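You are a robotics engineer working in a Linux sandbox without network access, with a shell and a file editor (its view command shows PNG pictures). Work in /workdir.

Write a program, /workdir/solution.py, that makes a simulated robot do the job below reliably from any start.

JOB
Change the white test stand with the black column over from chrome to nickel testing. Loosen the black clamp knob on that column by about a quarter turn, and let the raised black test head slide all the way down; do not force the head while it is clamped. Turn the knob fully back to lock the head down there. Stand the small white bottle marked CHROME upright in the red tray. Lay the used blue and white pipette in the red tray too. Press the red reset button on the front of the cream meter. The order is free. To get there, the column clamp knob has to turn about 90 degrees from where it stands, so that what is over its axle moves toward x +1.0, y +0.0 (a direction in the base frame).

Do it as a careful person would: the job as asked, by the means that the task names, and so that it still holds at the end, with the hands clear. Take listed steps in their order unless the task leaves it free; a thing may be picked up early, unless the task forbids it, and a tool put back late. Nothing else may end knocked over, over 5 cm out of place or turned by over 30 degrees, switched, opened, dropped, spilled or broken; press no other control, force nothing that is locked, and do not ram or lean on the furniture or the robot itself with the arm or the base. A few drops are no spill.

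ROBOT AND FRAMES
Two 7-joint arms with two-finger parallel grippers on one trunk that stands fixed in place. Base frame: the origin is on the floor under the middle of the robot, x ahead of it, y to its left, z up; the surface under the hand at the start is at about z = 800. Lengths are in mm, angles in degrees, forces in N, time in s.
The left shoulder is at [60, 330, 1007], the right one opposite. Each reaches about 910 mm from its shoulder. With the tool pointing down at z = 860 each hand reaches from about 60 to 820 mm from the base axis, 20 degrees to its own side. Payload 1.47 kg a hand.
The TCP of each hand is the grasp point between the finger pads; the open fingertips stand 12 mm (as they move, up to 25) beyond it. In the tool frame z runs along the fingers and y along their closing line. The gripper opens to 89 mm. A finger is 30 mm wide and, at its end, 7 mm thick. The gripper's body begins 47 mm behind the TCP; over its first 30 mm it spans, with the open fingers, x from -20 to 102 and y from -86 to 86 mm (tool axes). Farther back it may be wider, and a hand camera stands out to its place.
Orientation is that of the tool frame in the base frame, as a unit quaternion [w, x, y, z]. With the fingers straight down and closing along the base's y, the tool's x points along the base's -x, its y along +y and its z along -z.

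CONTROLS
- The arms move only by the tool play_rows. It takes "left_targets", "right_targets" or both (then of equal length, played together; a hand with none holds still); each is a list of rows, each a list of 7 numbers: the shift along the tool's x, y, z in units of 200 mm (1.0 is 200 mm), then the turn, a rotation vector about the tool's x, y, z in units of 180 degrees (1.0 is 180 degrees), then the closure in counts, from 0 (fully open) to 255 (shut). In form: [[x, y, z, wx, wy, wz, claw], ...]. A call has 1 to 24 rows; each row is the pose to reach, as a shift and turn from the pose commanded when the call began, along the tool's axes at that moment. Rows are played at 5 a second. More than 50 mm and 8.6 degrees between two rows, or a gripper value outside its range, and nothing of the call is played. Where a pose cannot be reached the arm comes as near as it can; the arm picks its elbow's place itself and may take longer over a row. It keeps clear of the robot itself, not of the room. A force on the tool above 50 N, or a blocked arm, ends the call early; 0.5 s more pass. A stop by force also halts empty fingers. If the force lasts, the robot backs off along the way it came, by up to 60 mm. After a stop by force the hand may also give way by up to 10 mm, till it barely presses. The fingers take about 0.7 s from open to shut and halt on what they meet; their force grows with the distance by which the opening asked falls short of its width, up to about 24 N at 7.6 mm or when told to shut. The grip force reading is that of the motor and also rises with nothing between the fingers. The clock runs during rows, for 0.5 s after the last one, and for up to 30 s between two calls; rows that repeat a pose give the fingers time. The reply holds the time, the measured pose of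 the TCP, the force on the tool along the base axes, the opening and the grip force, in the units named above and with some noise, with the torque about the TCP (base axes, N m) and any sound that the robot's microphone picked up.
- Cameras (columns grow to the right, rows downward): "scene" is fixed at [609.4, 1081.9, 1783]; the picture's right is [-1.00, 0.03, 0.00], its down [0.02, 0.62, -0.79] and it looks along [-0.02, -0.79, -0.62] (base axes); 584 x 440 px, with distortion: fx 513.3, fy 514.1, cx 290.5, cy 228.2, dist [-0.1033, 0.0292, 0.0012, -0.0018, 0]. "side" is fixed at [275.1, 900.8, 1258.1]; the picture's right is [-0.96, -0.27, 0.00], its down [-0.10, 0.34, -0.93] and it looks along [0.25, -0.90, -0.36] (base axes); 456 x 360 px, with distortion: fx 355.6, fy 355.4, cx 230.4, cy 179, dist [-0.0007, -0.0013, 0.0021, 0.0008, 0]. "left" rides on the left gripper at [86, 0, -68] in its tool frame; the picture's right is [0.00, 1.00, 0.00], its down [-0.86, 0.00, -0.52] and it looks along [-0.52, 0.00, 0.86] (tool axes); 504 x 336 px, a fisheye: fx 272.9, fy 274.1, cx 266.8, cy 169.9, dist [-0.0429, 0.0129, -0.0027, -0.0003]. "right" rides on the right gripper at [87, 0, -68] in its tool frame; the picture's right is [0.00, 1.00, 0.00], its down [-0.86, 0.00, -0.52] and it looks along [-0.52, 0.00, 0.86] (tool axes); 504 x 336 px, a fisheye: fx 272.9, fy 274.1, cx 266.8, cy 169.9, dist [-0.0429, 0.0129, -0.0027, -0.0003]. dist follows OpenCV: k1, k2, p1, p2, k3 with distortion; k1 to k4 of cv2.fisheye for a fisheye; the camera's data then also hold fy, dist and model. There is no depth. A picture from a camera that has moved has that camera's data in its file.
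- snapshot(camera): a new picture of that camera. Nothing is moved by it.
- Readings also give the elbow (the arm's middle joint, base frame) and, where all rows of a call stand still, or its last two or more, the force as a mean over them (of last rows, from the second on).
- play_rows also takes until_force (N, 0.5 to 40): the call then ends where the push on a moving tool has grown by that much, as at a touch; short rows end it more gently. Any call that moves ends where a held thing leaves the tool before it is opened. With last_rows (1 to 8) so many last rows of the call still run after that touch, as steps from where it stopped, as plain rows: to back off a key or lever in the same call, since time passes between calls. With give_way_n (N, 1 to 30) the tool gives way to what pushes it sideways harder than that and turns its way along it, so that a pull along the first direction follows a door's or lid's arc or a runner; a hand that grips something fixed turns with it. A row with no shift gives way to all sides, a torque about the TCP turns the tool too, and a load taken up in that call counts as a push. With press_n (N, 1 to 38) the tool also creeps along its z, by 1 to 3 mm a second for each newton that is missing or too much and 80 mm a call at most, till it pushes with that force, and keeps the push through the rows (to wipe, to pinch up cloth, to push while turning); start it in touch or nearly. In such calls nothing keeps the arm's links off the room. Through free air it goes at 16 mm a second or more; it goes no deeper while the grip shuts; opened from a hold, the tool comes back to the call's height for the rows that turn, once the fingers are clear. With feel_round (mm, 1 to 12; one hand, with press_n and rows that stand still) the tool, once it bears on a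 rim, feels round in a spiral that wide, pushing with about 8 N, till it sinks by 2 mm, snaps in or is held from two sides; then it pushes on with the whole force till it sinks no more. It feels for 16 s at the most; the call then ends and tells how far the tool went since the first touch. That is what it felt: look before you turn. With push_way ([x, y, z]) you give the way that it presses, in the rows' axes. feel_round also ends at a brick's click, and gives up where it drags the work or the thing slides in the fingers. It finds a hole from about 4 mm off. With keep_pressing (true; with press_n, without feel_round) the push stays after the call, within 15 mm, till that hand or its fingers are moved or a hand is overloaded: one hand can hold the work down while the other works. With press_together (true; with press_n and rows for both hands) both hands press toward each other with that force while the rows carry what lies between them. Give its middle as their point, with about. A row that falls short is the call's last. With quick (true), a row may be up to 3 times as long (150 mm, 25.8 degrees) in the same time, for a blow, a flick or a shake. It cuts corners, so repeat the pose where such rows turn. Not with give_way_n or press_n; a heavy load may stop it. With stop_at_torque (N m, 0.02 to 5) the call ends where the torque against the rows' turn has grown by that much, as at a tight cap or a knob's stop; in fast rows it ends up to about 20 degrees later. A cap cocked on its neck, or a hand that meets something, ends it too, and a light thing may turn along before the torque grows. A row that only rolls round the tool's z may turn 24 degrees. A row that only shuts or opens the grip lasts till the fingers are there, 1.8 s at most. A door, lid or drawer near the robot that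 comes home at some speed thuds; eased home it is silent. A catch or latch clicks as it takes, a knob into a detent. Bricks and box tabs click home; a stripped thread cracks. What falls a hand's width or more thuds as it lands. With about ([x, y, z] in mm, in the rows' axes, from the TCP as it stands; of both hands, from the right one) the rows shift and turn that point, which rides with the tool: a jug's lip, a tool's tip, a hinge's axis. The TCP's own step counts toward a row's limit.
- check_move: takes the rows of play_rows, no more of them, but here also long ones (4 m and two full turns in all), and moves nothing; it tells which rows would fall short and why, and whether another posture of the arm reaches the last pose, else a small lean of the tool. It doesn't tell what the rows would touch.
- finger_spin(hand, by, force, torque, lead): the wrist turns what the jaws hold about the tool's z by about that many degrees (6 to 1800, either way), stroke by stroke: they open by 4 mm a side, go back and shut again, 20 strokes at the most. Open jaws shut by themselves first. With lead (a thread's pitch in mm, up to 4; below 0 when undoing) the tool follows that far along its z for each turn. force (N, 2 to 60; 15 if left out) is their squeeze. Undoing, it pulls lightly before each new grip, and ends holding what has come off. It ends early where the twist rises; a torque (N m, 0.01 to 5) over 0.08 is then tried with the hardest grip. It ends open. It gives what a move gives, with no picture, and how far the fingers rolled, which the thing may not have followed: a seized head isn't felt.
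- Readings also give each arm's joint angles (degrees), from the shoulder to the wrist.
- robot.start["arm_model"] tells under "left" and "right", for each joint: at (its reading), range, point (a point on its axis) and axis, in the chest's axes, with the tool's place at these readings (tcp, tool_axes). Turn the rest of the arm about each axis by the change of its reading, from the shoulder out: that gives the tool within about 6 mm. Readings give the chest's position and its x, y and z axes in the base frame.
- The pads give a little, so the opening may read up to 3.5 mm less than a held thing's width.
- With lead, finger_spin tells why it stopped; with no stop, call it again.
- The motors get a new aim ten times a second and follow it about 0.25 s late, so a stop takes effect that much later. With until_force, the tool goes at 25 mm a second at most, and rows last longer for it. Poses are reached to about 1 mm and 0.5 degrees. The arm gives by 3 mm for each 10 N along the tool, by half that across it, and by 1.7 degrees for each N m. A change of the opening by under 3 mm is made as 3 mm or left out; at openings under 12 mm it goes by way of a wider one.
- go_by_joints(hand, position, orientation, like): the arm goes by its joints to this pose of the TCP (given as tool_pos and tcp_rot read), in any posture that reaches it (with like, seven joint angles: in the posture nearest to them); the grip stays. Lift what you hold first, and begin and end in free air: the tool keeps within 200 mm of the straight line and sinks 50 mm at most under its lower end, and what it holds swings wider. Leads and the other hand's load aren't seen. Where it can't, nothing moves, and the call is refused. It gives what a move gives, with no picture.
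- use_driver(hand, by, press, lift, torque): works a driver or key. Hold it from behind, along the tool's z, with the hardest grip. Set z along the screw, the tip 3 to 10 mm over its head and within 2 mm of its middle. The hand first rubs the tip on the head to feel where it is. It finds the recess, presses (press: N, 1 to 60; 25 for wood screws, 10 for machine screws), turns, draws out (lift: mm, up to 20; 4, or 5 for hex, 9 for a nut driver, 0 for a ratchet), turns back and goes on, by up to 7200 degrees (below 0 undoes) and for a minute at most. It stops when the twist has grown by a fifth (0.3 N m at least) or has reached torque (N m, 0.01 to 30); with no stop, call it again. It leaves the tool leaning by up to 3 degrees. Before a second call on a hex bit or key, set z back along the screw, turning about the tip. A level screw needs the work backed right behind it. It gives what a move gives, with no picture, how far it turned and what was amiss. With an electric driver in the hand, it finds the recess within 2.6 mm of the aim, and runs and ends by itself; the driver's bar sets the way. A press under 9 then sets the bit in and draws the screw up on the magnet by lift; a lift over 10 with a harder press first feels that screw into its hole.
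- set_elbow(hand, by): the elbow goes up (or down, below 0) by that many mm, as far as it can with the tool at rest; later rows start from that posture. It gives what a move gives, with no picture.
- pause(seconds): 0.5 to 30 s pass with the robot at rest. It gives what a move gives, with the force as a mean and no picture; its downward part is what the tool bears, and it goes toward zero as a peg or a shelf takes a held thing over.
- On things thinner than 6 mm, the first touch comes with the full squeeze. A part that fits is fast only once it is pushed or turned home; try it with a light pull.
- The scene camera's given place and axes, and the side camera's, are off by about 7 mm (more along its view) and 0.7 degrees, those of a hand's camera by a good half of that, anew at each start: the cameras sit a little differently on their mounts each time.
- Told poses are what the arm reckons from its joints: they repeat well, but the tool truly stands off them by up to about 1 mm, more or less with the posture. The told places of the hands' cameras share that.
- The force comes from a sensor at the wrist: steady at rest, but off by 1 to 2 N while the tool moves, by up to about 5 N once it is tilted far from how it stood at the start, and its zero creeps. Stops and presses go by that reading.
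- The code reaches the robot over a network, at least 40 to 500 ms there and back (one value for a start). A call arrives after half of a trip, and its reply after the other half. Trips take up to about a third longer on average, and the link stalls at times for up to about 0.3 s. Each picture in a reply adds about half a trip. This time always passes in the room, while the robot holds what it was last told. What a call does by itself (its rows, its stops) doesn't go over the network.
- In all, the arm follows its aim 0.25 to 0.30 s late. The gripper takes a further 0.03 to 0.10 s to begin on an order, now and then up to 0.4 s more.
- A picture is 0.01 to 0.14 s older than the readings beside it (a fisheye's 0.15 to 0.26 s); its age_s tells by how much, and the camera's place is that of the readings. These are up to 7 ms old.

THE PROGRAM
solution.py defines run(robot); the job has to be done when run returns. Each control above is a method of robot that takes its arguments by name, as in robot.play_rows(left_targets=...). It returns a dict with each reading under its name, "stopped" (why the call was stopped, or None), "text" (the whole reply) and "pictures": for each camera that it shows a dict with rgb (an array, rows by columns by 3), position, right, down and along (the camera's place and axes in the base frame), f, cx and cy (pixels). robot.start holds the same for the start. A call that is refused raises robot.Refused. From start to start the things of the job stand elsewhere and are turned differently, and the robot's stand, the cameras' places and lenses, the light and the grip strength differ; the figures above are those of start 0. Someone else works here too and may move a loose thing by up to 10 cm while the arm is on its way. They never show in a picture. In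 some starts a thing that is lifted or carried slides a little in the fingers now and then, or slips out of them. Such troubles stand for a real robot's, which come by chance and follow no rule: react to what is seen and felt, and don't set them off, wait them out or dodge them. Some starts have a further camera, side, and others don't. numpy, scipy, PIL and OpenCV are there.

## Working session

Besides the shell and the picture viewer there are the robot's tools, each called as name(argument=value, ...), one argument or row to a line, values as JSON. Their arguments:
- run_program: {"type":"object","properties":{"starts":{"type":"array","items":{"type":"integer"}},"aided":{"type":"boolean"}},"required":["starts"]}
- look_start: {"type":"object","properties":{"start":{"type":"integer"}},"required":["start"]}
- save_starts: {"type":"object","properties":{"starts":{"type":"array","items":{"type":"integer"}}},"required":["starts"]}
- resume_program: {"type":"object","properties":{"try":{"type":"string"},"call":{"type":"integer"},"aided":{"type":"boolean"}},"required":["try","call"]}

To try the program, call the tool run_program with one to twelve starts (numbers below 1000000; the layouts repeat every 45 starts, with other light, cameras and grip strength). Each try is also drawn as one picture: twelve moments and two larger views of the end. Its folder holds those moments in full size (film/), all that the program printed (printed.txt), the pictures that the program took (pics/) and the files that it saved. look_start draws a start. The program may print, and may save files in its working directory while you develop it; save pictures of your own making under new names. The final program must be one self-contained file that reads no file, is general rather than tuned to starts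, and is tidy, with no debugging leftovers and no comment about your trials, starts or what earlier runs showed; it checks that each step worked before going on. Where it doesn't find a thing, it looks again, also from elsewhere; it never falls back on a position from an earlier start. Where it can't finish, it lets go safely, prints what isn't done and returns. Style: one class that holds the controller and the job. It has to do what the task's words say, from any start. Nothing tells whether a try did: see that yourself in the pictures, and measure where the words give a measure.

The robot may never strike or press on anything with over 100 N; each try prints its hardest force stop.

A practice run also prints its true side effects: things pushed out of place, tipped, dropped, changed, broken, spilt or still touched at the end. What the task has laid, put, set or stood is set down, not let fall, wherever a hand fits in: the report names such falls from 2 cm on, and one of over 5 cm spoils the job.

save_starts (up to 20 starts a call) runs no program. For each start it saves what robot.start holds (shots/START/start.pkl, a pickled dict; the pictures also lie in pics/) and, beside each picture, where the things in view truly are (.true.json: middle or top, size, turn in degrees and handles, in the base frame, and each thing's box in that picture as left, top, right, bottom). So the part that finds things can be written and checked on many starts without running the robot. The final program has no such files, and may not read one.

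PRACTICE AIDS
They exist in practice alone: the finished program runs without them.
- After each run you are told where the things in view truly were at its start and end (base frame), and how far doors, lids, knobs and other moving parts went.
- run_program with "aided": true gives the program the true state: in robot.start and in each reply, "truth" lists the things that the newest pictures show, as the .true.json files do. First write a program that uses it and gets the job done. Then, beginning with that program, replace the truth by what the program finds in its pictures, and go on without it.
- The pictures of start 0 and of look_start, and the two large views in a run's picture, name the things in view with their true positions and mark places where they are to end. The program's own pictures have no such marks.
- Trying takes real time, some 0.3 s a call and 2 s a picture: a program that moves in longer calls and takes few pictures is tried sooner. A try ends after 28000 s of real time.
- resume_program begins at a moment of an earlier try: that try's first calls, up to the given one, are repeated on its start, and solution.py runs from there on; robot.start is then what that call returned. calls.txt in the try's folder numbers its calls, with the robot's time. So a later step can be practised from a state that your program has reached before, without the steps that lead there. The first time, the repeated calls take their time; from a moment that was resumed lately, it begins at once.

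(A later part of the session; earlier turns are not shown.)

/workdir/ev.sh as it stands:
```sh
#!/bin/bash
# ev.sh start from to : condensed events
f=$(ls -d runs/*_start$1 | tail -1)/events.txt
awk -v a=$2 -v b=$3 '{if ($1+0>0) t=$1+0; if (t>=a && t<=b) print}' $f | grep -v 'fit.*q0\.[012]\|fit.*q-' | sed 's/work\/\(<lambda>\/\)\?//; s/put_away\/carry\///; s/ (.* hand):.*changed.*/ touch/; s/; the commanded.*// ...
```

```bash
cd /workdir && cat src/e_job.py
```

```text
    # ------------------------------------------------------------ finding

    def note(self, name, site, thing=None):
        thing = thing or THINGS[name][0]
        if name == "other bottle" and name in self.sites and not alike(site, self.sites[name]):
            self.label_read = False
        self.sites[name], self.things[name] = site, thing
        self.obstacles[name] = (ball_blocks(balls_at(thing, site)) if len(thing.balls) else
                                [block(low, high, site[:3], site[3]) for low, high in thing.bulk])

    def in_tray(self, points, margin=0.0):
        tray = self.sites["tray"]
        return (np.abs((points - tray[:3]) @ attitude(tray))[..., :2] < np.add(TRAY.inside, margin)).all()

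    def survey(self, offset=(0, 0, 0)):
        """Pictures of the whole bench, from both hands."""
        views = []
        for hand, ahead, below in (("left", [(150, 10)], (150, 420)), ("right", [(-350, -25), (-50, 0)], (-60, -340))):
            self.set_out(hand)
            for pose in ([(np.array([330, y, 1180]), facing(yaw, 8)) for y, yaw in ahead]
                         + [looking_down((480, y, 1200)) for y in below]):
                self.travel(hand, shifted(pose, offset))
                views.append(self.look(hand))
        return views

    def detect(self, name, views, anywhere=True):
        """Looks for a thing where it was last seen, or else anywhere in the views; tells whether it is there."""
        others = self.blocks(ignore=set(self.obstacles) - ({"stand", "meter", "bottle", "other bottle"} - {name}))

        def taken(thing, site):
            return len(thing.balls) and gaps(np.array([[*on_site(20 * Z, site), 0]]), np.array(others)).min() < 12

        def fitted(thing, site):
            if len(thing.balls) and not thing.reach[2]:
                floor = BENCH + TRAY.floor * self.in_tray(site[:3])
                site = site_at(at_height(site, floor + thing.rests[0][0]), *site[3:])
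            site, quality = (site, 0.0) if taken(thing, site) else fit(views, thing, site)
            return 0.0 if taken(thing, site) else quality, site, thing

        quality, site, thing = fitted(self.things[name], self.sites[name]) if name in self.sites else (0, None, None)
        for shape in THINGS[name] if anywhere else ():
            if not thing or quality < thing.sure:
                best = max((fitted(shape, guess) for guess in likely_sites(views, shape)), key=lambda found: found[0])
                if name == "pipette":
                    best = fitted(shape, collar_ahead(views, best[1]))
                if best[0] > quality:
                    quality, site, thing = best
        if thing is PROPPED_PIPETTE:
            flat = fitted(PIPETTE, site_at(site[:3], site[3]))
            if flat[0] > max(quality - 0.1, PIPETTE.least if anywhere else PIPETTE.sure):
                quality, site, thing = flat
        if not thing or quality < thing.least:
            return False
        if not anywhere and quality < thing.sure - 0.1 * alike(site, self.sites[name]):
            return False
        self.note(name, site, thing)
        if name == "pipette":
            self.tag_up = tag_shows(views, site, (-10, 0, 10))
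        return True

    def locate(self, hand, name):
        """Finds a thing anew from where the hand is, or else from higher up; tells whether it has stayed put."""
        before, start = self.sites[name], self.pose(hand)
        for height in (0, 1020, 1110):
            if height:
                way = self.plan(hand, [(at_height(start[0], height), start[1])], ignore=self.obstacles)
                if not way:
                    break
                self.follow(hand, way.poses)
            if self.detect(name, [self.look(hand, self.load[hand])], anywhere=height > 0):
                if height and alike(self.sites[name], before):
                    self.move(hand, start, step=15)
                return alike(self.sites[name], before)
        raise RuntimeError(f"the {name} is not where it was")

    def take_stock(self, names, views=None):
        """Finds these things, looking again from other places for any that does not show; gives those not found."""
        for offset in ((0, 0, 0), (-40, 40, 20), (10, -30, -40)):
            views = views or self.survey(offset)
            missing = []
            for name in names:
                if missing and missing[0] in ("stand", "meter", "tray") or not self.detect(name, views):
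                    missing.append(name)
            names, views = missing, None
            if not missing:
                break
        return names

    def get_ready(self):
        views = [self.look(hand) for hand in HANDS]
        for hand in HANDS:
            self.move(hand, self.swung_to(hand, np.array([270, 250 * SIDE[hand], 1180])))
        views += self.survey()
        self.mounts = calibrate(views)
        self.bench = {hand: bench_colour([mounted(view, self.mounts[hand]) for view in views if view.hand == hand])
                      for hand in HANDS}
        missing = self.take_stock(list(THINGS), [self.prepared(view) for view in views])
        if missing:
            raise RuntimeError("not found: " + ", ".join(missing))
        del self.obstacles["unseen things"]

    def read_labels(self):
        """Reads the bottles till one tells its metal, and makes "bottle" the one marked CHROME."""
        names = sorted(("bottle", "other bottle"), key=lambda name: length(self.sites[name][:2]))
        for first_side in (180, 115, 245, 55, 305, 0, 150, 210):
            for name in names:
                side = first_side
                for _ in range(2):
                    metal, side = self.read_from(name, side)
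                    if metal:
                        if (metal == "chrome") != (name == "bottle"):
                            for name, site in zip(names, [self.sites[name] for name in names[::-1]]):
                                self.note(name, site)
                        self.label_read = True
                        return
                    if side is None:
                        break
        raise RuntimeError("neither bottle's label could be read")

    def read_from(self, name, side):
        """Looks at a bottle from about this azimuth; gives the metal and the side that names it, as far as seen."""
        view = self.inspect(name, 36, side, 155, (42, 52))
        if view and not self.detect(name, [view], anywhere=False):
            raise RuntimeError(f"the {name} is not where it was")
        return read_label(view, self.sites[name]) if view else (None, None)

    def inspect(self, name, height, side, distance, slopes):
        """A close view of a thing from about this azimuth, or None where the hand cannot get there."""
        middle = self.sites[name][:3] + height * Z
        hand = "right" if middle[1] < 100 else "left"
        self.set_out(hand)
        self.grip(hand, OPEN)
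        for aside, roll, slope in grid((0, 20, -20), (0, 30, -30), slopes):
            away = turn(Z, side + aside) @ turn(Y, -slope) @ X
            way = self.route(hand, aiming(middle + distance * away, -away, roll), heights=(1020,), enough=6)
            if way:
                back = way.poses[-2::-1] + [self.pose(hand)]
                self.follow(hand, way.poses)
                view = self.look(hand)
                self.follow(hand, back)
                return view
        return None

    def has_rolled(self, name):
        """Whether this is the pipette, off the side that it lay on and worth another turn."""
        return self.things[name] is PIPETTE and not self.tag_up and self.tries["rolling back"] < 8

    def way_to_roll(self):
        """Which way round its barrel the pipette has to roll to bring its tag up: 1, -1 or 0."""
        self.tries["rolling back"] += 1
        view = self.inspect("pipette", 11, self.sites["pipette"][3] - 90, 200, (52, 60, 68))
        if not view:
            return 1
        self.detect("pipette", [view], anywhere=False)
        self.tag_up, on_side = (tag_shows([view], self.sites["pipette"], rolls)
                                for rolls in ((-10, 0, 10), range(50, 101, 10)))
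        return 0 if self.tag_up else -1 if on_side else 1

    # ------------------------------------------------------------ carrying

    def free_spots(self, name, sites):
        """Those of the sites that leave about the most room round the thing."""
        blocks = np.array(self.blocks(ignore=(name, *UNDERFOOT)))
        rooms = np.array([gaps(balls_at(THINGS[name][0], site), blocks).min() for site in sites])
        return [site for site, room in zip(sites, rooms) if room > max(5, min(rooms.max(), 28) - 4)]

    def tray_spots(self, name):
        """Sites for the thing in the tray; the pipette goes aslant, leaving a corner near the right arm free."""
        tray, shoulder = self.sites["tray"], self.arms["right"].points[1]
        if name == "pipette":
            sites = [site_at(on_site(31.5 * heading(yaw) + (0, aside, TRAY.floor), tray), tray[3] + yaw)
                     for yaw in (32, -32, 148, -148, 0, 180) for aside in (0, -30, 30)]
            return sorted(self.free_spots(name, sites),
                          key=lambda site: abs(heading(site[3]) @ (tray[:3] - shoulder)))
        sites = [site_at(on_site(point, tray)) for point in grid(range(-80, 81, 10), range(-48, 49, 8), [TRAY.floor])]
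        return sorted(self.free_spots(name, sites), key=lambda site: length(site[:3] - shoulder))[:3]

    def bench_spots(self, name):
        """Sites on the bench before the meter, where both hands reach."""
        yaws = (90, 270, 0, 180) if name == "pipette" else (0,)
        sites = [site_at(on_site((x, y, 0), self.sites["meter"]), yaw)
                 for x, y in grid((-170, -130), range(-200, 101, 25)) for yaw in yaws]
        sites = [site for site in sites if not self.in_tray(site[:3], 10)]
        return sorted(self.free_spots(name, sites), key=lambda site: abs(site[1]))[:4 * len(yaws)]

    def room_for(self, hand, name, site, hold):
        """The room that the hand has on its way down to this hold; none where it does not reach."""
        pose = tool_at(site, hold)
        low, high = (hand_balls(shifted(pose, rise * Z), self.things[name].opening) for rise in (0, LIFT))
        if min(low[:, 2] - low[:, 3]) < BENCH - 2 or not self.in_reach(hand, shifted(pose, LIFT * Z)):
            return 0.0
        return gaps(np.vstack([low, high]), np.array(self.blocks((name, *UNDERFOOT)))).min()

    def come_over(self, hand, name, options):
        """Brings the hand over one of the (site, hold) options that leaves it room to go down; gives that option."""
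        thing, shoulder, best = self.things[name], self.arms[hand].points[1], None
        level = self.pose(hand)[0][2]
        carrying = {"ignore": (name,), "heights": level + np.array([0, 60, 140])} if len(self.load[hand]) else {}

        def twist(option):
            """How far the wrist would be from the middle of its turning range, in rough steps."""
            place, rotation = tool_at(*option)
            return abs((azimuth(rotation[:, 0]) - azimuth(place - shoulder) + 180) % 360 - 180) // thing.twist_step

        for site, hold in sorted(options, key=twist):
            if self.room_for(hand, name, site, hold) < (best[0] + 2 if best else 3):
                continue
            pose = tool_at(site, hold)
            way = self.route(hand, shifted(pose, LIFT * Z), opening=thing.opening, **carrying)
            down = way and self.plan(hand, [pose], way, thing.opening, ignore=(name, *UNDERFOOT), enough=3)
            if down and (not best or down.room > best[0]):
                best = down.room, way, site, hold
            if best and best[0] > 14:
                break
        if best:
            self.follow(hand, best[1].poses)
        return best and best[2:]

    def close_in(self, hand, name, hold):
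        """Lowers the open fingers round the thing, looking before each stage; tells whether they are there."""
        level = self.pose(hand)[0][2]
        for height in (55, 25, 0):
            if not self.locate(hand, name):
                break
            place, rotation = tool_at(self.sites[name], hold)
            if height == 55:
                self.move(hand, (at_height(place, level - 10), rotation))
            if self.feel(hand, place + height * Z - self.pose(hand)[0], 4, 4) and self.pose(hand)[0][2] > place[2] + 4:
                break
        else:
            return True
        if self.pose(hand)[0][2] < level - 5:
            self.shift(hand, (level - self.pose(hand)[0][2]) * Z, step=15)
            self.locate(hand, name)
        return False

    def pick(self, hand, name, holds):
        """Grips the thing; gives the hold, or None where there is no room for any of them."""
        thing = self.things[name]
        self.set_out(hand)
        self.grip(hand, thing.opening)
        for _ in range(3):
            choice = self.come_over(hand, name, [(self.sites[name], hold) for hold in holds])
            if not choice:
                return None
            if self.close_in(hand, name, choice[1]):
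                self.grip(hand, 0)
                if not self.holds(hand, thing.widths):
                    raise RuntimeError(f"the fingers missed the {name}")
                return choice[1]
        raise RuntimeError(f"the fingers could not get round the {name}")

    def lift(self, hand, name, hold):
        """Raises the held thing to the height for carrying; tells whether it was lower."""
        balls = self.things[name].balls
        self.load[hand] = np.c_[(balls[:, :3] - hold[0]) @ hold[1], balls[:, 3]]
        balls = hand_balls(self.pose(hand), OPEN, self.load[hand])[-len(balls):]
        rise = BENCH + LIFT - min(balls[:, 2] - balls[:, 3])
        if rise > 3:
            self.shift(hand, rise * Z, step=12)
        return rise > 3

    def bring(self, hand, name, hold):
        """Takes the held thing over the tray or, with no way there, over the bench; gives that site or None."""
        thing, bench = self.things[name], self.bench_spots(name)
        still_lying = [spot + (0, 0, z, 0, pitch) for spot in bench for z, pitch in thing.rests if pitch]
        places = [[spot + (0, 0, 0, yaw, 0) for spot in spots for yaw in thing.free_yaws]
                  for spots in (self.tray_spots(name), bench, still_lying)]
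        for sites in places + [[self.sites[name]]]:
            choice = self.come_over(hand, name, [(site, hold) for site in sites])
            if choice:
                break
        else:
            raise RuntimeError(f"the {hand} hand has no way to carry the {name}")
        inmates = [other for other in ("pipette", "bottle") if other != name and self.in_tray(self.sites[other][:3])]
        if not self.in_tray(choice[0][:3]) or self.locate(hand, "tray"):
            return choice[0]
        for other in inmates:
            self.locate(hand, other)
        return None

    def touch_down(self, hand, name, place):
        """Lowers the held thing till it touches; tells whether it does so at this place, and else raises it again."""
        above = self.pose(hand)
        touched = self.feel(hand, place + 15 * Z - above[0], 5, 5) or self.feel(hand, -28 * Z, 1.5, 4)
        if touched and self.pose(hand)[0][2] < place[2] + self.things[name].sag:
            return True
        self.move(hand, above, step=15)
        return False

    def put(self, hand, name, hold):
        """Carries the held thing, minding the grip after each stage, sets it down and finds it there."""
        thing, origin, site, down = self.things[name], self.pose(hand)[0], None, False
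        for _ in range(12):
            if not self.holds(hand, thing.widths):
                self.dropped.add(name)
                raise RuntimeError(f"the {name} slipped out of the fingers")
            if down:
                break
            if name == "bottle" and self.opening(hand) < thing.narrowest_body and hold[0][2] < thing.top:
                if length((self.pose(hand)[0] - origin)[:2]) < 15:
                    raise RuntimeError("the bottle slid down to its cap")
                hold, site = (at_height(hold[0], thing.top), hold[1]), None
            with suppress(RuntimeError):
                if site is not None:
                    above, goal, site = self.pose(hand), site, None
                    down = self.touch_down(hand, name, tool_at(goal, hold)[0])
                elif not self.lift(hand, name, hold):
                    site = self.bring(hand, name, hold)
        else:
            raise RuntimeError(f"the {name} could not be brought to a place")
        self.grip(hand, thing.opening)
        self.dropped.discard(name)
        self.note(name, goal, thing if goal[4] else None)
        self.shift(hand, -12 * above[1][:, 2], step=6)
        self.move(hand, above, step=15)
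        self.locate(hand, name)

    def is_away(self, name):
        """Whether the thing has been set down in the tray and rests there as it should."""
        thing, site = self.things[name], self.sites[name]
        balls = balls_at(thing, site)
        rests_well = thing is THINGS[name][0] or thing is PROPPED_PIPETTE and balls[:, 2].max() < BENCH + 45
        return rests_well and self.in_tray(balls[:, :3]) and not self.has_rolled(name) and name not in self.dropped

    def carry(self, name, roll=0):
        """Has the hand that suits best take the thing toward the tray.

        To roll the pipette, the hand leans one way to take it and the other way to lay it down."""
        def reaches(hand, group, sites):
            return any(self.room_for(hand, name, site, hold) > 3 for site in sites for hold in groups[group])

        groups = [pipette_holds(-roll * lean) for lean in (26, 18, 0)] if roll else self.things[name].holds
        ends = self.tray_spots(name)
        carriers = [(hand, group) for group in range(len(groups)) for hand in HANDS
                    if reaches(hand, group, [self.sites[name]])]
        for hand, group in sorted(carriers, key=lambda c: (self.tries[name, roll, c] // 2, not reaches(*c, ends))):
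            self.tries[name, roll, (hand, group)] += 1
            hold = self.pick(hand, name, groups[group])
            if hold:
                return self.put(hand, name, leaning(hold, 44 * roll, rise=8) if roll else hold)
        if roll:
            return self.carry(name)
        raise RuntimeError(f"no hand can come at the {name}")

    def put_away(self, name):
        for _ in range(6):
            roll = self.has_rolled(name) and self.way_to_roll()
            if self.is_away(name):
                return
            if name == "bottle" and not self.label_read and self.things[name] is BOTTLE:
                self.read_labels()
            self.carry(name, roll)
        raise RuntimeError(f"the {name} is not in the tray")

    def check_tray(self):
        """Looks into the tray once more, to see the pipette lie and the bottle stand there."""
        hand = "left" if self.sites["tray"][1] > -100 else "right"
        self.set_out(hand)
        self.grip(hand, OPEN)
        self.travel(hand, *[looking_down(self.sites["tray"][:3] + (x, 0, 330)) for x in (0, -50, -100)])
        views = [self.look(hand)]
        return self.detect("tray", views) and all(
            self.detect(name, views, anywhere=False) and self.is_away(name) for name in ("pipette", "bottle"))

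    # ------------------------------------------------------------ the meter

    def press_reset(self):
        meter = self.sites["meter"]
        button, inward = site_at(on_site(BUTTON.on_meter, meter), meter[3]), heading(meter[3])

        def poised(back, up, rotation):
            """The pose that has the shut fingers' leading corner before the button."""
            return button[:3] - back * inward + up * Z - rotation @ (-14, 0, 21.5), rotation

        def way_in(hand):
            """Axes for the tool that keep it clear of all but the meter up to the button, and the way there."""
            self.set_out(hand)
            for yaw, pitch in product((0, 20, -20, 35, -35), (32, 22, 14)):
                rotation = facing(meter[3] + yaw, pitch)
                way = self.route(hand, poised(60, 50, rotation))
                near = way and self.plan(hand, [poised(45, 20, rotation)], way, ignore=UNDERFOOT, enough=4)
                inner = between(poised(45, 20, rotation), poised(-2, 1, rotation), 10, 1)
                if near and self.plan(hand, inner, near, 0, ignore=("meter", *UNDERFOOT), enough=4):
                    return hand, rotation, way
            return None

        choice = way_in("right") or way_in("left")
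        if not choice:
            raise RuntimeError("no hand can come at the reset button")
        hand, rotation, way = choice
        self.grip(hand, OPEN)
        self.follow(hand, way.poses)
        views = [self.look(hand)]
        self.move(hand, poised(45, 20, rotation))
        button, quality = fit(views + [self.look(hand)], BUTTON, button)
        if quality < BUTTON.least:
            raise RuntimeError("the reset button is not to be seen")
        self.grip(hand, 0)
        self.move(hand, poised(7, 1, rotation), step=8)
        idle = self.force(hand)
        for _ in range(20):
            self.play(hand, [shifted(self.pose(hand), 0.9 * inward)])
            clicked = "click" in self.state["text"]
            if clicked or (idle - self.force(hand)) @ inward > 5:
                break
        for back, up in ((7, 1), (45, 20), (60, 50)):
            self.move(hand, poised(back, up, rotation), step=15)
        self.grip(hand, OPEN)
        if not clicked:
            raise RuntimeError("the reset button did not click")

    # ------------------------------------------------------------ the stand

    def knob_pose(self, slope, back=0.0):
        """The right hand's pose at the knob, with the fingers sloping down across its axle."""
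        rotation = attitude(self.knob) @ turn(Y, slope) @ turn(Z, -10) @ np.column_stack([Y, Z, X])
        return self.knob[:3] - rotation @ (KNOB_IN_HAND + back * Z), rotation

    def find_knob(self, stops):
        """Finds the knob, on the raised or the lowered head, from these (slope, distance) stops."""
        views = []
        for slope, back in stops:
            self.move("right", self.knob_pose(slope, back), step=20)
            views.append(self.look("right"))
        knob, quality = max((fit(views, HEAD, site_at(at_height(self.knob, BENCH + height), self.knob[3]))
                             for height in STAND.knob_heights), key=lambda found: found[1])
        if quality < HEAD.least:
            raise RuntimeError("the test head is not where it should be")
        self.knob = knob

    def head_is_down(self):
        return self.knob[2] < BENCH + STAND.knob_heights[1] + 6

    def grip_knob(self, slope):
        self.grip("right", 40)
        self.move("right", self.knob_pose(slope), step=8, swing=5)
        self.grip("right", 0)
        if not self.holds("right", KNOB_WIDTHS):
            raise RuntimeError("the fingers missed the knob")

    def turn_knob(self, degrees, step=3.0, **options):
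        """Turns the gripped knob; tells whether it went all the way."""
        (place, rotation), axle = self.pose("right"), heading(self.knob[3] + 90)
        arm = rotation @ KNOB_IN_HAND
        turns = [turn(axle, a) for a in np.linspace(0, degrees, 1 + int(np.ceil(abs(degrees) / step)))[1:]]
        whole = self.play("right", [(place + arm - t @ arm, t @ rotation) for t in turns], **options)
        self.knob_turn += turn_of(self.pose("right")[1] @ rotation.T) @ axle
        return whole

    def loosen_knob(self):
        """Turns the knob by a quarter turn, and on by a little if the head does not yield to a light touch yet."""
        self.grip("right", 40)
        self.move("right", self.knob_pose(0, 50))
        for _ in range(4):
            self.grip_knob(0)
            if not self.turn_knob(np.clip(90 - self.knob_turn, 12, 45)):
                raise RuntimeError("the knob does not turn")
            if self.knob_turn > 85 and not self.feel("right", -10 * Z, 0.7, 5):
                self.knob[2] -= 10
                return
        raise RuntimeError("the test head does not slide")

    def lower_head(self):
        """Eases the head down by its knob, till the stop bears all its weight."""
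        top = self.pose("right")[0][2]
        self.feel("right", -68 * Z, 4, 8)
        bearing = self.force("right")[2]
        self.feel("right", -22 * Z, 1, 4.5)
        for _ in range(8):
            if self.force("right")[2] > bearing + HEAD.weight:
                break
            self.shift("right", -1.0 * Z)
        self.knob[2] -= top - self.pose("right")[0][2]
        if not self.head_is_down():
            raise RuntimeError("the test head did not come to its lower stop")

    def lock_head(self):
        """Turns the knob back, stroke by stroke, and feels for its stop over the last few degrees."""
        for stroke in range(8):
            if stroke or not self.holds("right", KNOB_WIDTHS):
                self.grip_knob(45)
            if self.knob_turn > 8:
                self.turn_knob(max(6 - self.knob_turn, -35), stop_at_torque=0.7)
            elif not self.turn_knob(-10, step=0.8, stop_at_torque=0.15) or self.knob_turn < -12:
                self.turn_knob(-2)
                self.knob_turn = 0.0
                return
        raise RuntimeError("the knob did not come to its stop")

    def change_head(self):
        if self.knob is None:
            self.knob = self.sites["stand"] + (0, 0, STAND.knob_heights[0], 0, 0)
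        self.set_out("right")
        self.grip("right", OPEN)
        clear = shifted(self.knob_pose(35, 150), (1067 - self.knob[2]) * Z)
        self.go_by_joints("right", clear, LEVEL_POSTURE)
        try:
            self.find_knob([(35, 150), (40, 60)] + [(0, 60)] * (not self.head_is_down()))
            if not self.head_is_down():
                self.loosen_knob()
                self.lower_head()
            self.lock_head()
            self.grip("right", 40)
            self.move("right", self.knob_pose(40, 60), step=10)
            self.grip("right", OPEN)
            self.find_knob([(40, 60), (40, 150)])
        finally:
            if self.closure["right"] == 255:
                self.grip("right", 40)
                self.shift("right", -60 * self.pose("right")[1][:, 2], step=10)
            self.move("right", clear)
            self.go_by_joints("right", hub("right"), USUAL_POSTURE)
        if not self.head_is_down():
            raise RuntimeError("the test head is not down")

    # ------------------------------------------------------------ the job

    def let_go(self, hand):
        """Sets down whatever the hand holds, and takes the hand up and away."""
        try:
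            if self.holds(hand, (10, OPEN)):
                for _ in range(5):
                    if self.feel(hand, -50 * Z, 2.5, 4):
                        break
            if self.closure[hand] == 255:
                self.grip(hand, self.opening(hand) + 28)
            below = BENCH + 130 - self.pose(hand)[0][2]
            if below > 0:
                self.shift(hand, below * Z, step=10)
            self.park(hand)
            self.grip(hand, OPEN)
        except self.mishaps as trouble:
            print(f"The {hand} hand is not back at rest: {trouble}")

    def attempt(self, step, action):
        """Tries a step up to five times, taking stock after each mishap; tells whether it is done."""
        for _ in range(5):
            try:
                action()
                return True
            except self.mishaps as trouble:
                print(f"Could not {step} yet: {trouble}")
                for hand in HANDS:
                    self.let_go(hand)
                self.take_stock(LOOSE_THINGS)
        return False

    def work(self):
        carrying = {"lay the pipette in the tray": lambda: self.put_away("pipette"),
                    "stand the chrome bottle in the tray": lambda: self.put_away("bottle")}
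        steps = {**carrying, "press the reset button": self.press_reset,
                 "lower the test head and lock it": self.change_head}
        try:
            self.get_ready()
            for _ in range(3):
                for step, action in list(steps.items()):
                    if self.attempt(step, action):
                        del steps[step]
                if not steps.keys() & carrying.keys() and not self.check_tray():
                    steps.update(carrying)
                    self.take_stock(LOOSE_THINGS)
                if not steps:
                    break
        except self.mishaps as trouble:
            print(f"Giving up: {trouble}")
        for hand in HANDS:
            self.let_go(hand)
        print("Not done: " + "; ".join(steps) if steps else "The changeover is done.")


def run(robot):
    Changeover(robot).work()
```

```bash
cd /workdir && grep -n "knob_heights\|weight" src/*.py; ./ev.sh 82 430 900 | grep -v "survey\|fit n7" | head -90; cat runs/028_start82/printed.txt | tail -20
```

```text
src/c_vision.py:15:    """Weighted points (x, y, z, weight) from groups of (total weight, xs, ys, zs)."""
src/c_vision.py:16:    return np.vstack([np.c_[grid(*axes), np.full(len(grid(*axes)), weight / len(grid(*axes)))]
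src/c_vision.py:17:                      for weight, *axes in groups])
src/c_vision.py:96:    yaws=[-12, 0, 12], guesses=2, reach=(48, 48, 0, 14, 0), least=0.3, sure=0.42, knob_heights=(207, 115),
src/c_vision.py:103:    lathe(Y, (-115, 31), (-66, 31), origin=(-125.5, 0, 21)), reach=(12, 12, 12, 4, 0), least=0.55, weight=4.0)
src/c_vision.py:162:        for x, y, height, weight in thing.probes:
src/c_vision.py:164:            score += weight * np.roll(layers[z + height], -cells, (0, 1))
src/c_vision.py:230:        total, weight = np.zeros(len(changes)), 10.0
src/c_vision.py:234:            total, weight = total + np.nan_to_num(contrast) @ scale, weight + scale.sum()
src/c_vision.py:235:        return total / weight
src/c_vision.py:243:        slopes, misses, weights = [], [], []
src/c_vision.py:249:            weights.append(np.clip(strength, 0, 1))
src/c_vision.py:250:        slopes, misses, weights = np.vstack(slopes), np.concatenate(misses), np.concatenate(weights)
src/c_vision.py:253:            trust = slopes.T * weights / (1 + (slopes @ step - misses) ** 2)
src/e_job.py:428:                             for height in STAND.knob_heights), key=lambda found: found[1])
src/e_job.py:434:        return self.knob[2] < BENCH + STAND.knob_heights[1] + 6
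src/e_job.py:466:        """Eases the head down by its knob, till the stop bears all its weight."""
src/e_job.py:472:            if self.force("right")[2] > bearing + HEAD.weight:
src/e_job.py:494:            self.knob = self.sites["stand"] + (0, 0, STAND.knob_heights[0], 0, 0)
 433.4 follow r 22 [ 387.1 -18.1 1127.4] F [ 0.5 -0.5 -0.4] w 88.9 k90 M0.03 
 435.5 follow r 4 [ 402.5 -19.6 1116.2] F [ 0.4 -0.3 -0.7] w 88.9 k90 M-0.01 
 439.7 follow r 12 [ 402.1 -300.5 1116.4] F [ 0.5 -0.6 -0.7] w 88.9 k90 M0.00 
 447.6 follow r 15 [ 360.2 -199.3 1150.5] F [ 0.5 -0.5 -0.8] w 88.9 k90 M0.09 
 452.6 follow r 12 [ 169.5 -399.9 1150.4] F [ 0.6 -0.1 -0.6] w 88.9 k90 M0.12 
 456.3 follow l 12 [ 359.3 199.7 1149.7] F [-0.5 0.4 -0.3] w 88.9 k90 M-0.07 
 460.2 follow l 13 [ 339.4 120.1 1140. ] F [-0.7 0.1 0. ] w 88.9 k90 M-0.11 
 466.0 follow l 22 [ 442.1 120. 1063.6] F [-2.5 -0.7 0.5] w 88.9 k90 M-0.30 
 467.9 follow l 3 [ 451.7 120. 1056.6] F [-2.2 -0.5 0.3] w 88.9 k90 M-0.28 
 472.0 follow l 12 [ 451.4 390.1 1055.8] F [-2.4 -0.6 0.3] w 88.9 k90 M-0.30 
 476.8 follow l 15 [ 360.2 199.9 1150.1] F [-0.2 0.5 0.1] w 88.9 k90 M-0.03 
 480.4 follow l 12 [ 169.9 400.7 1150. ] F [-0.1 0.2 0.1] w 88.9 k90 M-0.02 
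 484.1 follow r 12 [ 360.1 -199.7 1150.1] F [ 0.6 -0.3 -1. ] w 88.9 k90 M0.13 
 487.5 follow r 11 [ 339.9 -379.8 1140.3] F [ 0.8 -0.6 -1. ] w 88.9 k90 M0.11 
 491.7 follow r 12 [ 341.5 -80.1 1140.7] F [ 0.4 -0.4 -0.8] w 88.9 k90 M0.05 
 497.6 follow r 22 [ 437.8 -88.7 1066.8] F [ 0.8 -0.3 -0.6] w 88.9 k90 M0.04 
 499.6 follow r 4 [ 451.8 -90.6 1057.1] F [ 0.9 -0.4 -0.6] w 88.9 k90 M0.06 
 503.8 follow r 12 [ 451.8 -370. 1055.8] F [ 0.6 -0.3 -0.9] w 88.9 k90 M0.01 
 513.5 follow r 15 [ 359.6 -200.3 1150.1] F [ 0.8 -0.7 -0.5] w 88.9 k90 M0.14 
 519.7 follow r 8 [ 722.7 -37.7 1011.4] F [ 0.8 -0.3 -0.7] w 88.9 k90 M-0.05 
 519.7 look 46 right attempt/change_head/find_knob [ 722.7 -37.7 1011.4]
 522.5 follow r 5 [798.5 -54. 965.9] F [ 0.5 -0.5 -0.7] w 88.9 k90 M-0.05 
 522.5 look 47 right attempt/change_head/find_knob [798.5 -54. 965.9]
 525.4 follow r 6 [782.8 -53.8 923.9] F [ 0.2 -0.8 2.4] w 88.9 k90 M0.19 
 525.4 look 48 right attempt/change_head/find_knob [782.8 -53.8 923.9]
 fit n3 [ 852.5 -72.4 1010.4 -3.9 0. ] q0.37
 fit n3 [850.9 -73.1 913.8 0.5 0. ] q0.79
 528.2 grip r 1 [782. -53.7 922.3] F [ 1. -0.4 -0.5] w 39.6 k90 M-0.08 
 531.3 follow r 9 [844.6 -64.7 920.6] F [ 0.7 -0.4 -0.4] w 39.6 k90 M0.02 
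 533.0 grip r 1 [844.6 -64.7 920.8] F [ 0.9 -0.4 -0.4] w 22.4 k90 M0.00 
 536.6 turn_knob r 12 [842.5 -64.4 915.7] F [ 3.5 -0.2 -0.6] w 22.4 k90 M-0.10 
 538.3 grip r 1 [841.8 -64.5 915.7] F [ 1. -0.1 -0.4] w 40.0 k56 M-0.04 
 541.1 follow r 8 [844.2 -64.8 920.5] F [ 0.8 -0.5 -0.8] w 40.0 k56 M-0.02 
 542.7 grip r 1 [844.5 -64.9 921.2] F [ 2.4 -0.2 0.9] w 22.9 k56 M0.00 
 546.4 turn_knob r 12 [841.7 -64.3 915.6] F [ 0.7 0.2 -0.3] w 22.9 k56 M-0.07 
 548.0 grip r 1 [841.7 -64.3 915.6] F [ 0.8 -0.3 -0.4] w 40.0 k21 M-0.04 
 550.9 follow r 8 [843.6 -64.5 920.2] F [ 1. -0.3 -0.6] w 40.0 k21 M0.02 
 552.8 grip r 1 [843.7 -64.7 921.2] F [ 2.8 -0.2 1.4] w 23.1 k21 M-0.06 
 555.0 turn_knob r 5 [842.5 -64.5 919. ] F [ 0.9 -0.1 0.2] w 22.9 k21 M-0.09 
 556.7 grip r 1 [842.4 -64.5 918.5] F [ 0.8 -0.2 -0.7] w 40.0 k6 M-0.04 
 558.7 follow r 4 [843.6 -65.3 921. ] F [ 0.8 -0.2 -0.8] w 40.0 k6 M-0.03 
 560.4 grip r 1 [844.1 -64.4 921.1] F [ 1.4 -0.9 -0.3] w 23.1 k6 M-0.07 
 564.2 turn_knob r 13 [843. -64.6 919.8] F [ 1.3 -0.7 -0.4] w 23.1 k6 M-0.03 stopped in row 15 (right hand): the torque grew by the amount asked
 565.6 turn_knob r 1 [843.1 -64.6 919.5] F [ 2.5 0. -0.4] w 23.1 k-4 M0.18 
 567.3 grip r 1 [843. -64.5 919.4] F [ 0.9 -0.9 -1. ] w 40.5 
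 570.0 follow r 7 [797.7 -54.1 957.4] F [ 0.9 -0.8 -0.8] w 40.5 
 571.8 grip r 1 [797.7 -54.1 957.5] F [ 1.1 -0.7 -1. ] w 88.4 
 573.2 follow r 1 [797.6 -54.3 958.6] F [ 1. -0.3 -1. ] w 88.4 
 573.2 look 49 right attempt/change_head/find_knob [797.6 -54.3 958.6]
 576.0 follow r 5 [ 730.9 -39.5 1015. ] F [ 1.2 -0.6 -0.7] w 88.4 
 576.0 look 50 right attempt/change_head/find_knob [ 730.9 -39.5 1015. ]
 fit n2 [ 853.2 -71.5 1009.1 -6.7 0. ] q0.31
 fit n2 [850.4 -72.1 914.2 -0.3 0. ] q0.75
 579.2 follow r 5 [ 722.6 -38.3 1157.7] F [ 1. -0.4 -0.9] w 88.4 
 585.0 follow r 12 [ 170.9 -400.2 1150.5] F [ 0.8 -0.3 -1.2] w 88.4 
 588.6 follow l 12 [ 360.1 199.9 1149.6] F [-0.4 0.1 0. ] w 88.9 
 592.9 follow l 15 [ 499.9 461.4 1026.7] F [-2.4 -0.8 0.1] w 88.9 
 592.9 look 51 left check_tray [ 499.9 461.4 1026.7]
 fit n1 [539.3 461.8 800. 9.5 0. ] q0.92
 fit n1 [507.9 474.2 804. 157.3 0. ] q0.77
 fit n1 [476.7 402.2 804. 0. 0. ] q0.88
 597.8 follow l 15 [ 360.6 198.9 1149.5] F [-0.1 0.1 0.1] w 88.9 
 601.4 follow l 12 [ 170.4 400.2 1151.1] F [-0.4 -0.1 0.2] w 88.9 
Could not lower the test head and lock it yet: the test head did not come to its lower stop
The changeover is done.
```

```bash
cd /workdir && cat src/d_motion.py
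```

```text
# ---------------------------------------------------------------- the robot

class Changeover:
    """The controller and the job."""

    def __init__(self, robot):
        self.robot = robot
        self.state = robot.start
        self.mishaps = (RuntimeError, ValueError, cv2.error, robot.Refused)
        self.arms = {hand: arm_model(robot.start, hand) for hand in HANDS}
        self.closure = {hand: 0 for hand in HANDS}
        self.load = {hand: () for hand in HANDS}
        self.mounts, self.bench, self.sites, self.things = {}, {}, {}, {}
        self.tries, self.dropped = Counter(), set()
        self.label_read, self.tag_up = False, True
        self.knob, self.knob_turn = None, 0.0
        self.obstacles = {
            "bench": [block((200, -1500, 700), (1200, 1500, BENCH))],
            "small things": [block((200, -1500, 700), (1200, 1500, BENCH + 66))],
            "unseen things": [block((230, -1500, BENCH), (1200, 1500, 1000)),
                              block((250, -1500, BENCH), (1200, -520, 1800))],
            "robot": [block((-120, -450, 0), (160, 450, 745)), block((-40, -20, 745), (0, 20, 1800), rounding=35)]
            + [block((0, 0, -270), (0, 0, 70), arm.points[1], rounding=75) for arm in self.arms.values()]}

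    # ------------------------------------------------------------ readings

    def pose(self, hand):
        w, *xyz = self.state[hand + "_tcp_rot"]
        return np.array(self.state[hand + "_tool_pos"]), Rotation.from_quat([*xyz, w]).as_matrix()

    def joints(self, hand):
        return np.array(self.state[hand + "_joint angles"])

    def force(self, hand):
        return np.array(self.state[hand + "_force"])

    def opening(self, hand):
        return self.state[hand + "_gripper_width"]

    def holds(self, hand, widths):
        return self.closure[hand] == 255 and widths[0] < self.opening(hand) < widths[1]

    def look(self, hand, load=()):
        picture = self.robot.snapshot(camera=hand)["pictures"][hand]
        view = SimpleNamespace(
            hand=hand, tool=self.pose(hand), opening=self.opening(hand), load=load,
            rgb=picture["rgb"].astype(np.float32), bend=np.r_[picture["dist"][::-1], 1],
            focal=np.array([picture["f"], picture["fy"]]), centre=np.array([picture["cx"], picture["cy"]]))
        return self.prepared(view) if self.mounts else view

    def prepared(self, view):
        view = mounted(view, self.mounts[view.hand])
        view.tones = tones(view, self.bench[view.hand])
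        return view

    # ------------------------------------------------------------ moving

    def play(self, hand, poses, rest=2, **options):
        """Plays the poses in one call, then rests; tells whether it ran to its end."""
        place, rotation = self.pose(hand)
        rows = [np.r_[rotation.T @ (p - place) / 200, turn_of(rotation.T @ r) / 180].tolist()
                + [self.closure[hand]] for p, r in poses]
        self.state = self.robot.play_rows(**{hand + "_targets": rows + rows[-1:] * rest}, **options)
        return not self.state["stopped"]

    def follow(self, hand, poses, **options):
        for first in range(0, len(poses), 22):
            last = first + 22 >= len(poses)
            if not self.play(hand, poses[first:first + 22], rest=2 * last, **options):
                raise RuntimeError(f"the {hand} hand was {self.state['stopped']}")
            place, rotation = self.pose(hand)
            goal = poses[:first + 22][-1]
            if length(place - goal[0]) > 8 or length(turn_of(rotation.T @ goal[1])) > 3:
                raise RuntimeError(f"the {hand} hand fell short of its pose")

    def move(self, hand, pose, step=30, swing=7.5, **options):
        self.follow(hand, between(self.pose(hand), pose, step, swing), **options)

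    def shift(self, hand, by, step=30):
        self.move(hand, shifted(self.pose(hand), by), step)

    def feel(self, hand, by, step, force):
        """Shifts the hand in rows of this length till it meets that force; tells whether it did."""
        pose = self.pose(hand)
        return not self.play(hand, between(pose, shifted(pose, by), step, 1), rest=1, until_force=force)

    def grip(self, hand, opening):
        closure = int(np.clip(round(255 * (1 - opening / OPEN)), 0, 255))
        if closure != self.closure[hand]:
            self.closure[hand], self.load[hand] = closure, ()
            self.play(hand, [self.pose(hand)])

    def go_by_joints(self, hand, pose, like):
        self.state = self.robot.go_by_joints(
            hand=hand, position=pose[0].tolist(), like=list(like),
            orientation=np.roll(Rotation.from_matrix(pose[1]).as_quat(), 1).tolist())
        if length(self.pose(hand)[0] - pose[0]) > 10:
            raise RuntimeError(f"the {hand} arm did not change its posture")

    def in_reach(self, hand, pose):
        return length(pose[0] - 247 * pose[1][:, 2] - self.arms[hand].points[1]) < 705

    def blocks(self, ignore=()):
        return [shape for name, shapes in self.obstacles.items() if name not in ignore for shape in shapes]

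    def plan(self, hand, targets, after=None, opening=OPEN, ignore=(), enough=0.0):
        """Works out straight moves through the targets, from the present pose or a plan's end.

        Gives the poses, the last joint angles and the least room to any obstacle,
        or None where a pose is out of reach or the room is less than enough."""
        arm, other = self.arms[hand], HANDS[hand == "left"]
        blocks = np.array(self.blocks(ignore) + ball_blocks(arm_balls(self.arms[other], self.joints(other), OPEN), 15))

        def room_at(joints):
            return gaps(arm_balls(arm, joints, opening, self.load[hand]), blocks)

        def leg(pose, joints, target, long_way):
            poses, room = between(pose, target, 30, 7.5, long_way), np.inf
            for pose in poses:
                joints = inverse(arm, pose, joints)
                rooms = None if joints is None else room_at(joints)
                if rooms is None or (rooms < needed).any():
                    return None
                room = min(room, rooms.min())
            return SimpleNamespace(poses=poses, joints=joints, room=room)

        whole = SimpleNamespace(poses=[], joints=after.joints if after else self.joints(hand), room=np.inf)
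        pose = after.poses[-1] if after else self.pose(hand)
        needed = np.minimum(enough, room_at(whole.joints) - 1)
        for target in targets:
            part = leg(pose, whole.joints, target, False)
            spin = turn_of(target[1] @ pose[1].T)
            if not part and abs(spin[2]) > max(30, 0.8 * length(spin)):
                part = leg(pose, whole.joints, target, True)
            if not part:
                return None
            whole = SimpleNamespace(poses=whole.poses + part.poses, joints=part.joints,
                                    room=min(whole.room, part.room))
            pose = target
        return whole

    def route(self, hand, target, heights=(1000, 1080, 940), enough=10.0, **options):
        """A plan for a free way to the target, over or round whatever stands between."""
        start, tilts = self.pose(hand), not len(self.load[hand])
        for detour in range(2 + tilts) if self.in_reach(hand, target) else ():
            for z in heights:
                over = [(at_height(place, max(z, place[2])), rotation) for place, rotation in (start, target)]
                near = [(np.r_[min(place[0], 400), place[1:]], rotation) for place, rotation in over]
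                via = ([], near, [near[0], hub(hand), near[1]])[detour]
                way = self.plan(hand, [over[0], *via, over[1], target], enough=enough, **options)
                if way:
                    return way
        return None

    def travel(self, hand, *targets, **options):
        """Takes the hand to the first of the targets that it has a free way to."""
        for target in targets:
            way = self.route(hand, target, **options)
            if way:
                return self.follow(hand, way.poses)
        raise RuntimeError(f"the {hand} hand has no free way to {targets[0][0].round()}")

    def swung_to(self, hand, target):
        """The hand's pose at this place with the wrist wound as it is now."""
        (place, rotation), shoulder = self.pose(hand), self.arms[hand].points[1]
        return target, turn(Z, azimuth(target - shoulder) - azimuth(place - shoulder)) @ rotation

    def gather(self, hand):
        """Takes the hand to its hub and the arm into its usual posture."""
        if np.abs(self.joints(hand) - USUAL_POSTURE).max() > 5:
            self.travel(hand, hub(hand), self.swung_to(hand, hub(hand)[0]), opening=self.opening(hand))
        if np.abs(self.joints(hand) - USUAL_POSTURE).max() > 5:
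            with suppress(self.robot.Refused):
                self.go_by_joints(hand, hub(hand), USUAL_POSTURE)

    def park(self, hand):
        rest = np.array([170, 400 * SIDE[hand], 1150]), hub(hand)[1]
        if length(self.pose(hand)[0] - rest[0]) > 10:
            self.gather(hand)
            self.travel(hand, rest)

    def set_out(self, hand):
        """Has the other hand out of the way and this one at its hub."""
        self.park(HANDS[hand == "left"])
        self.gather(hand)
```

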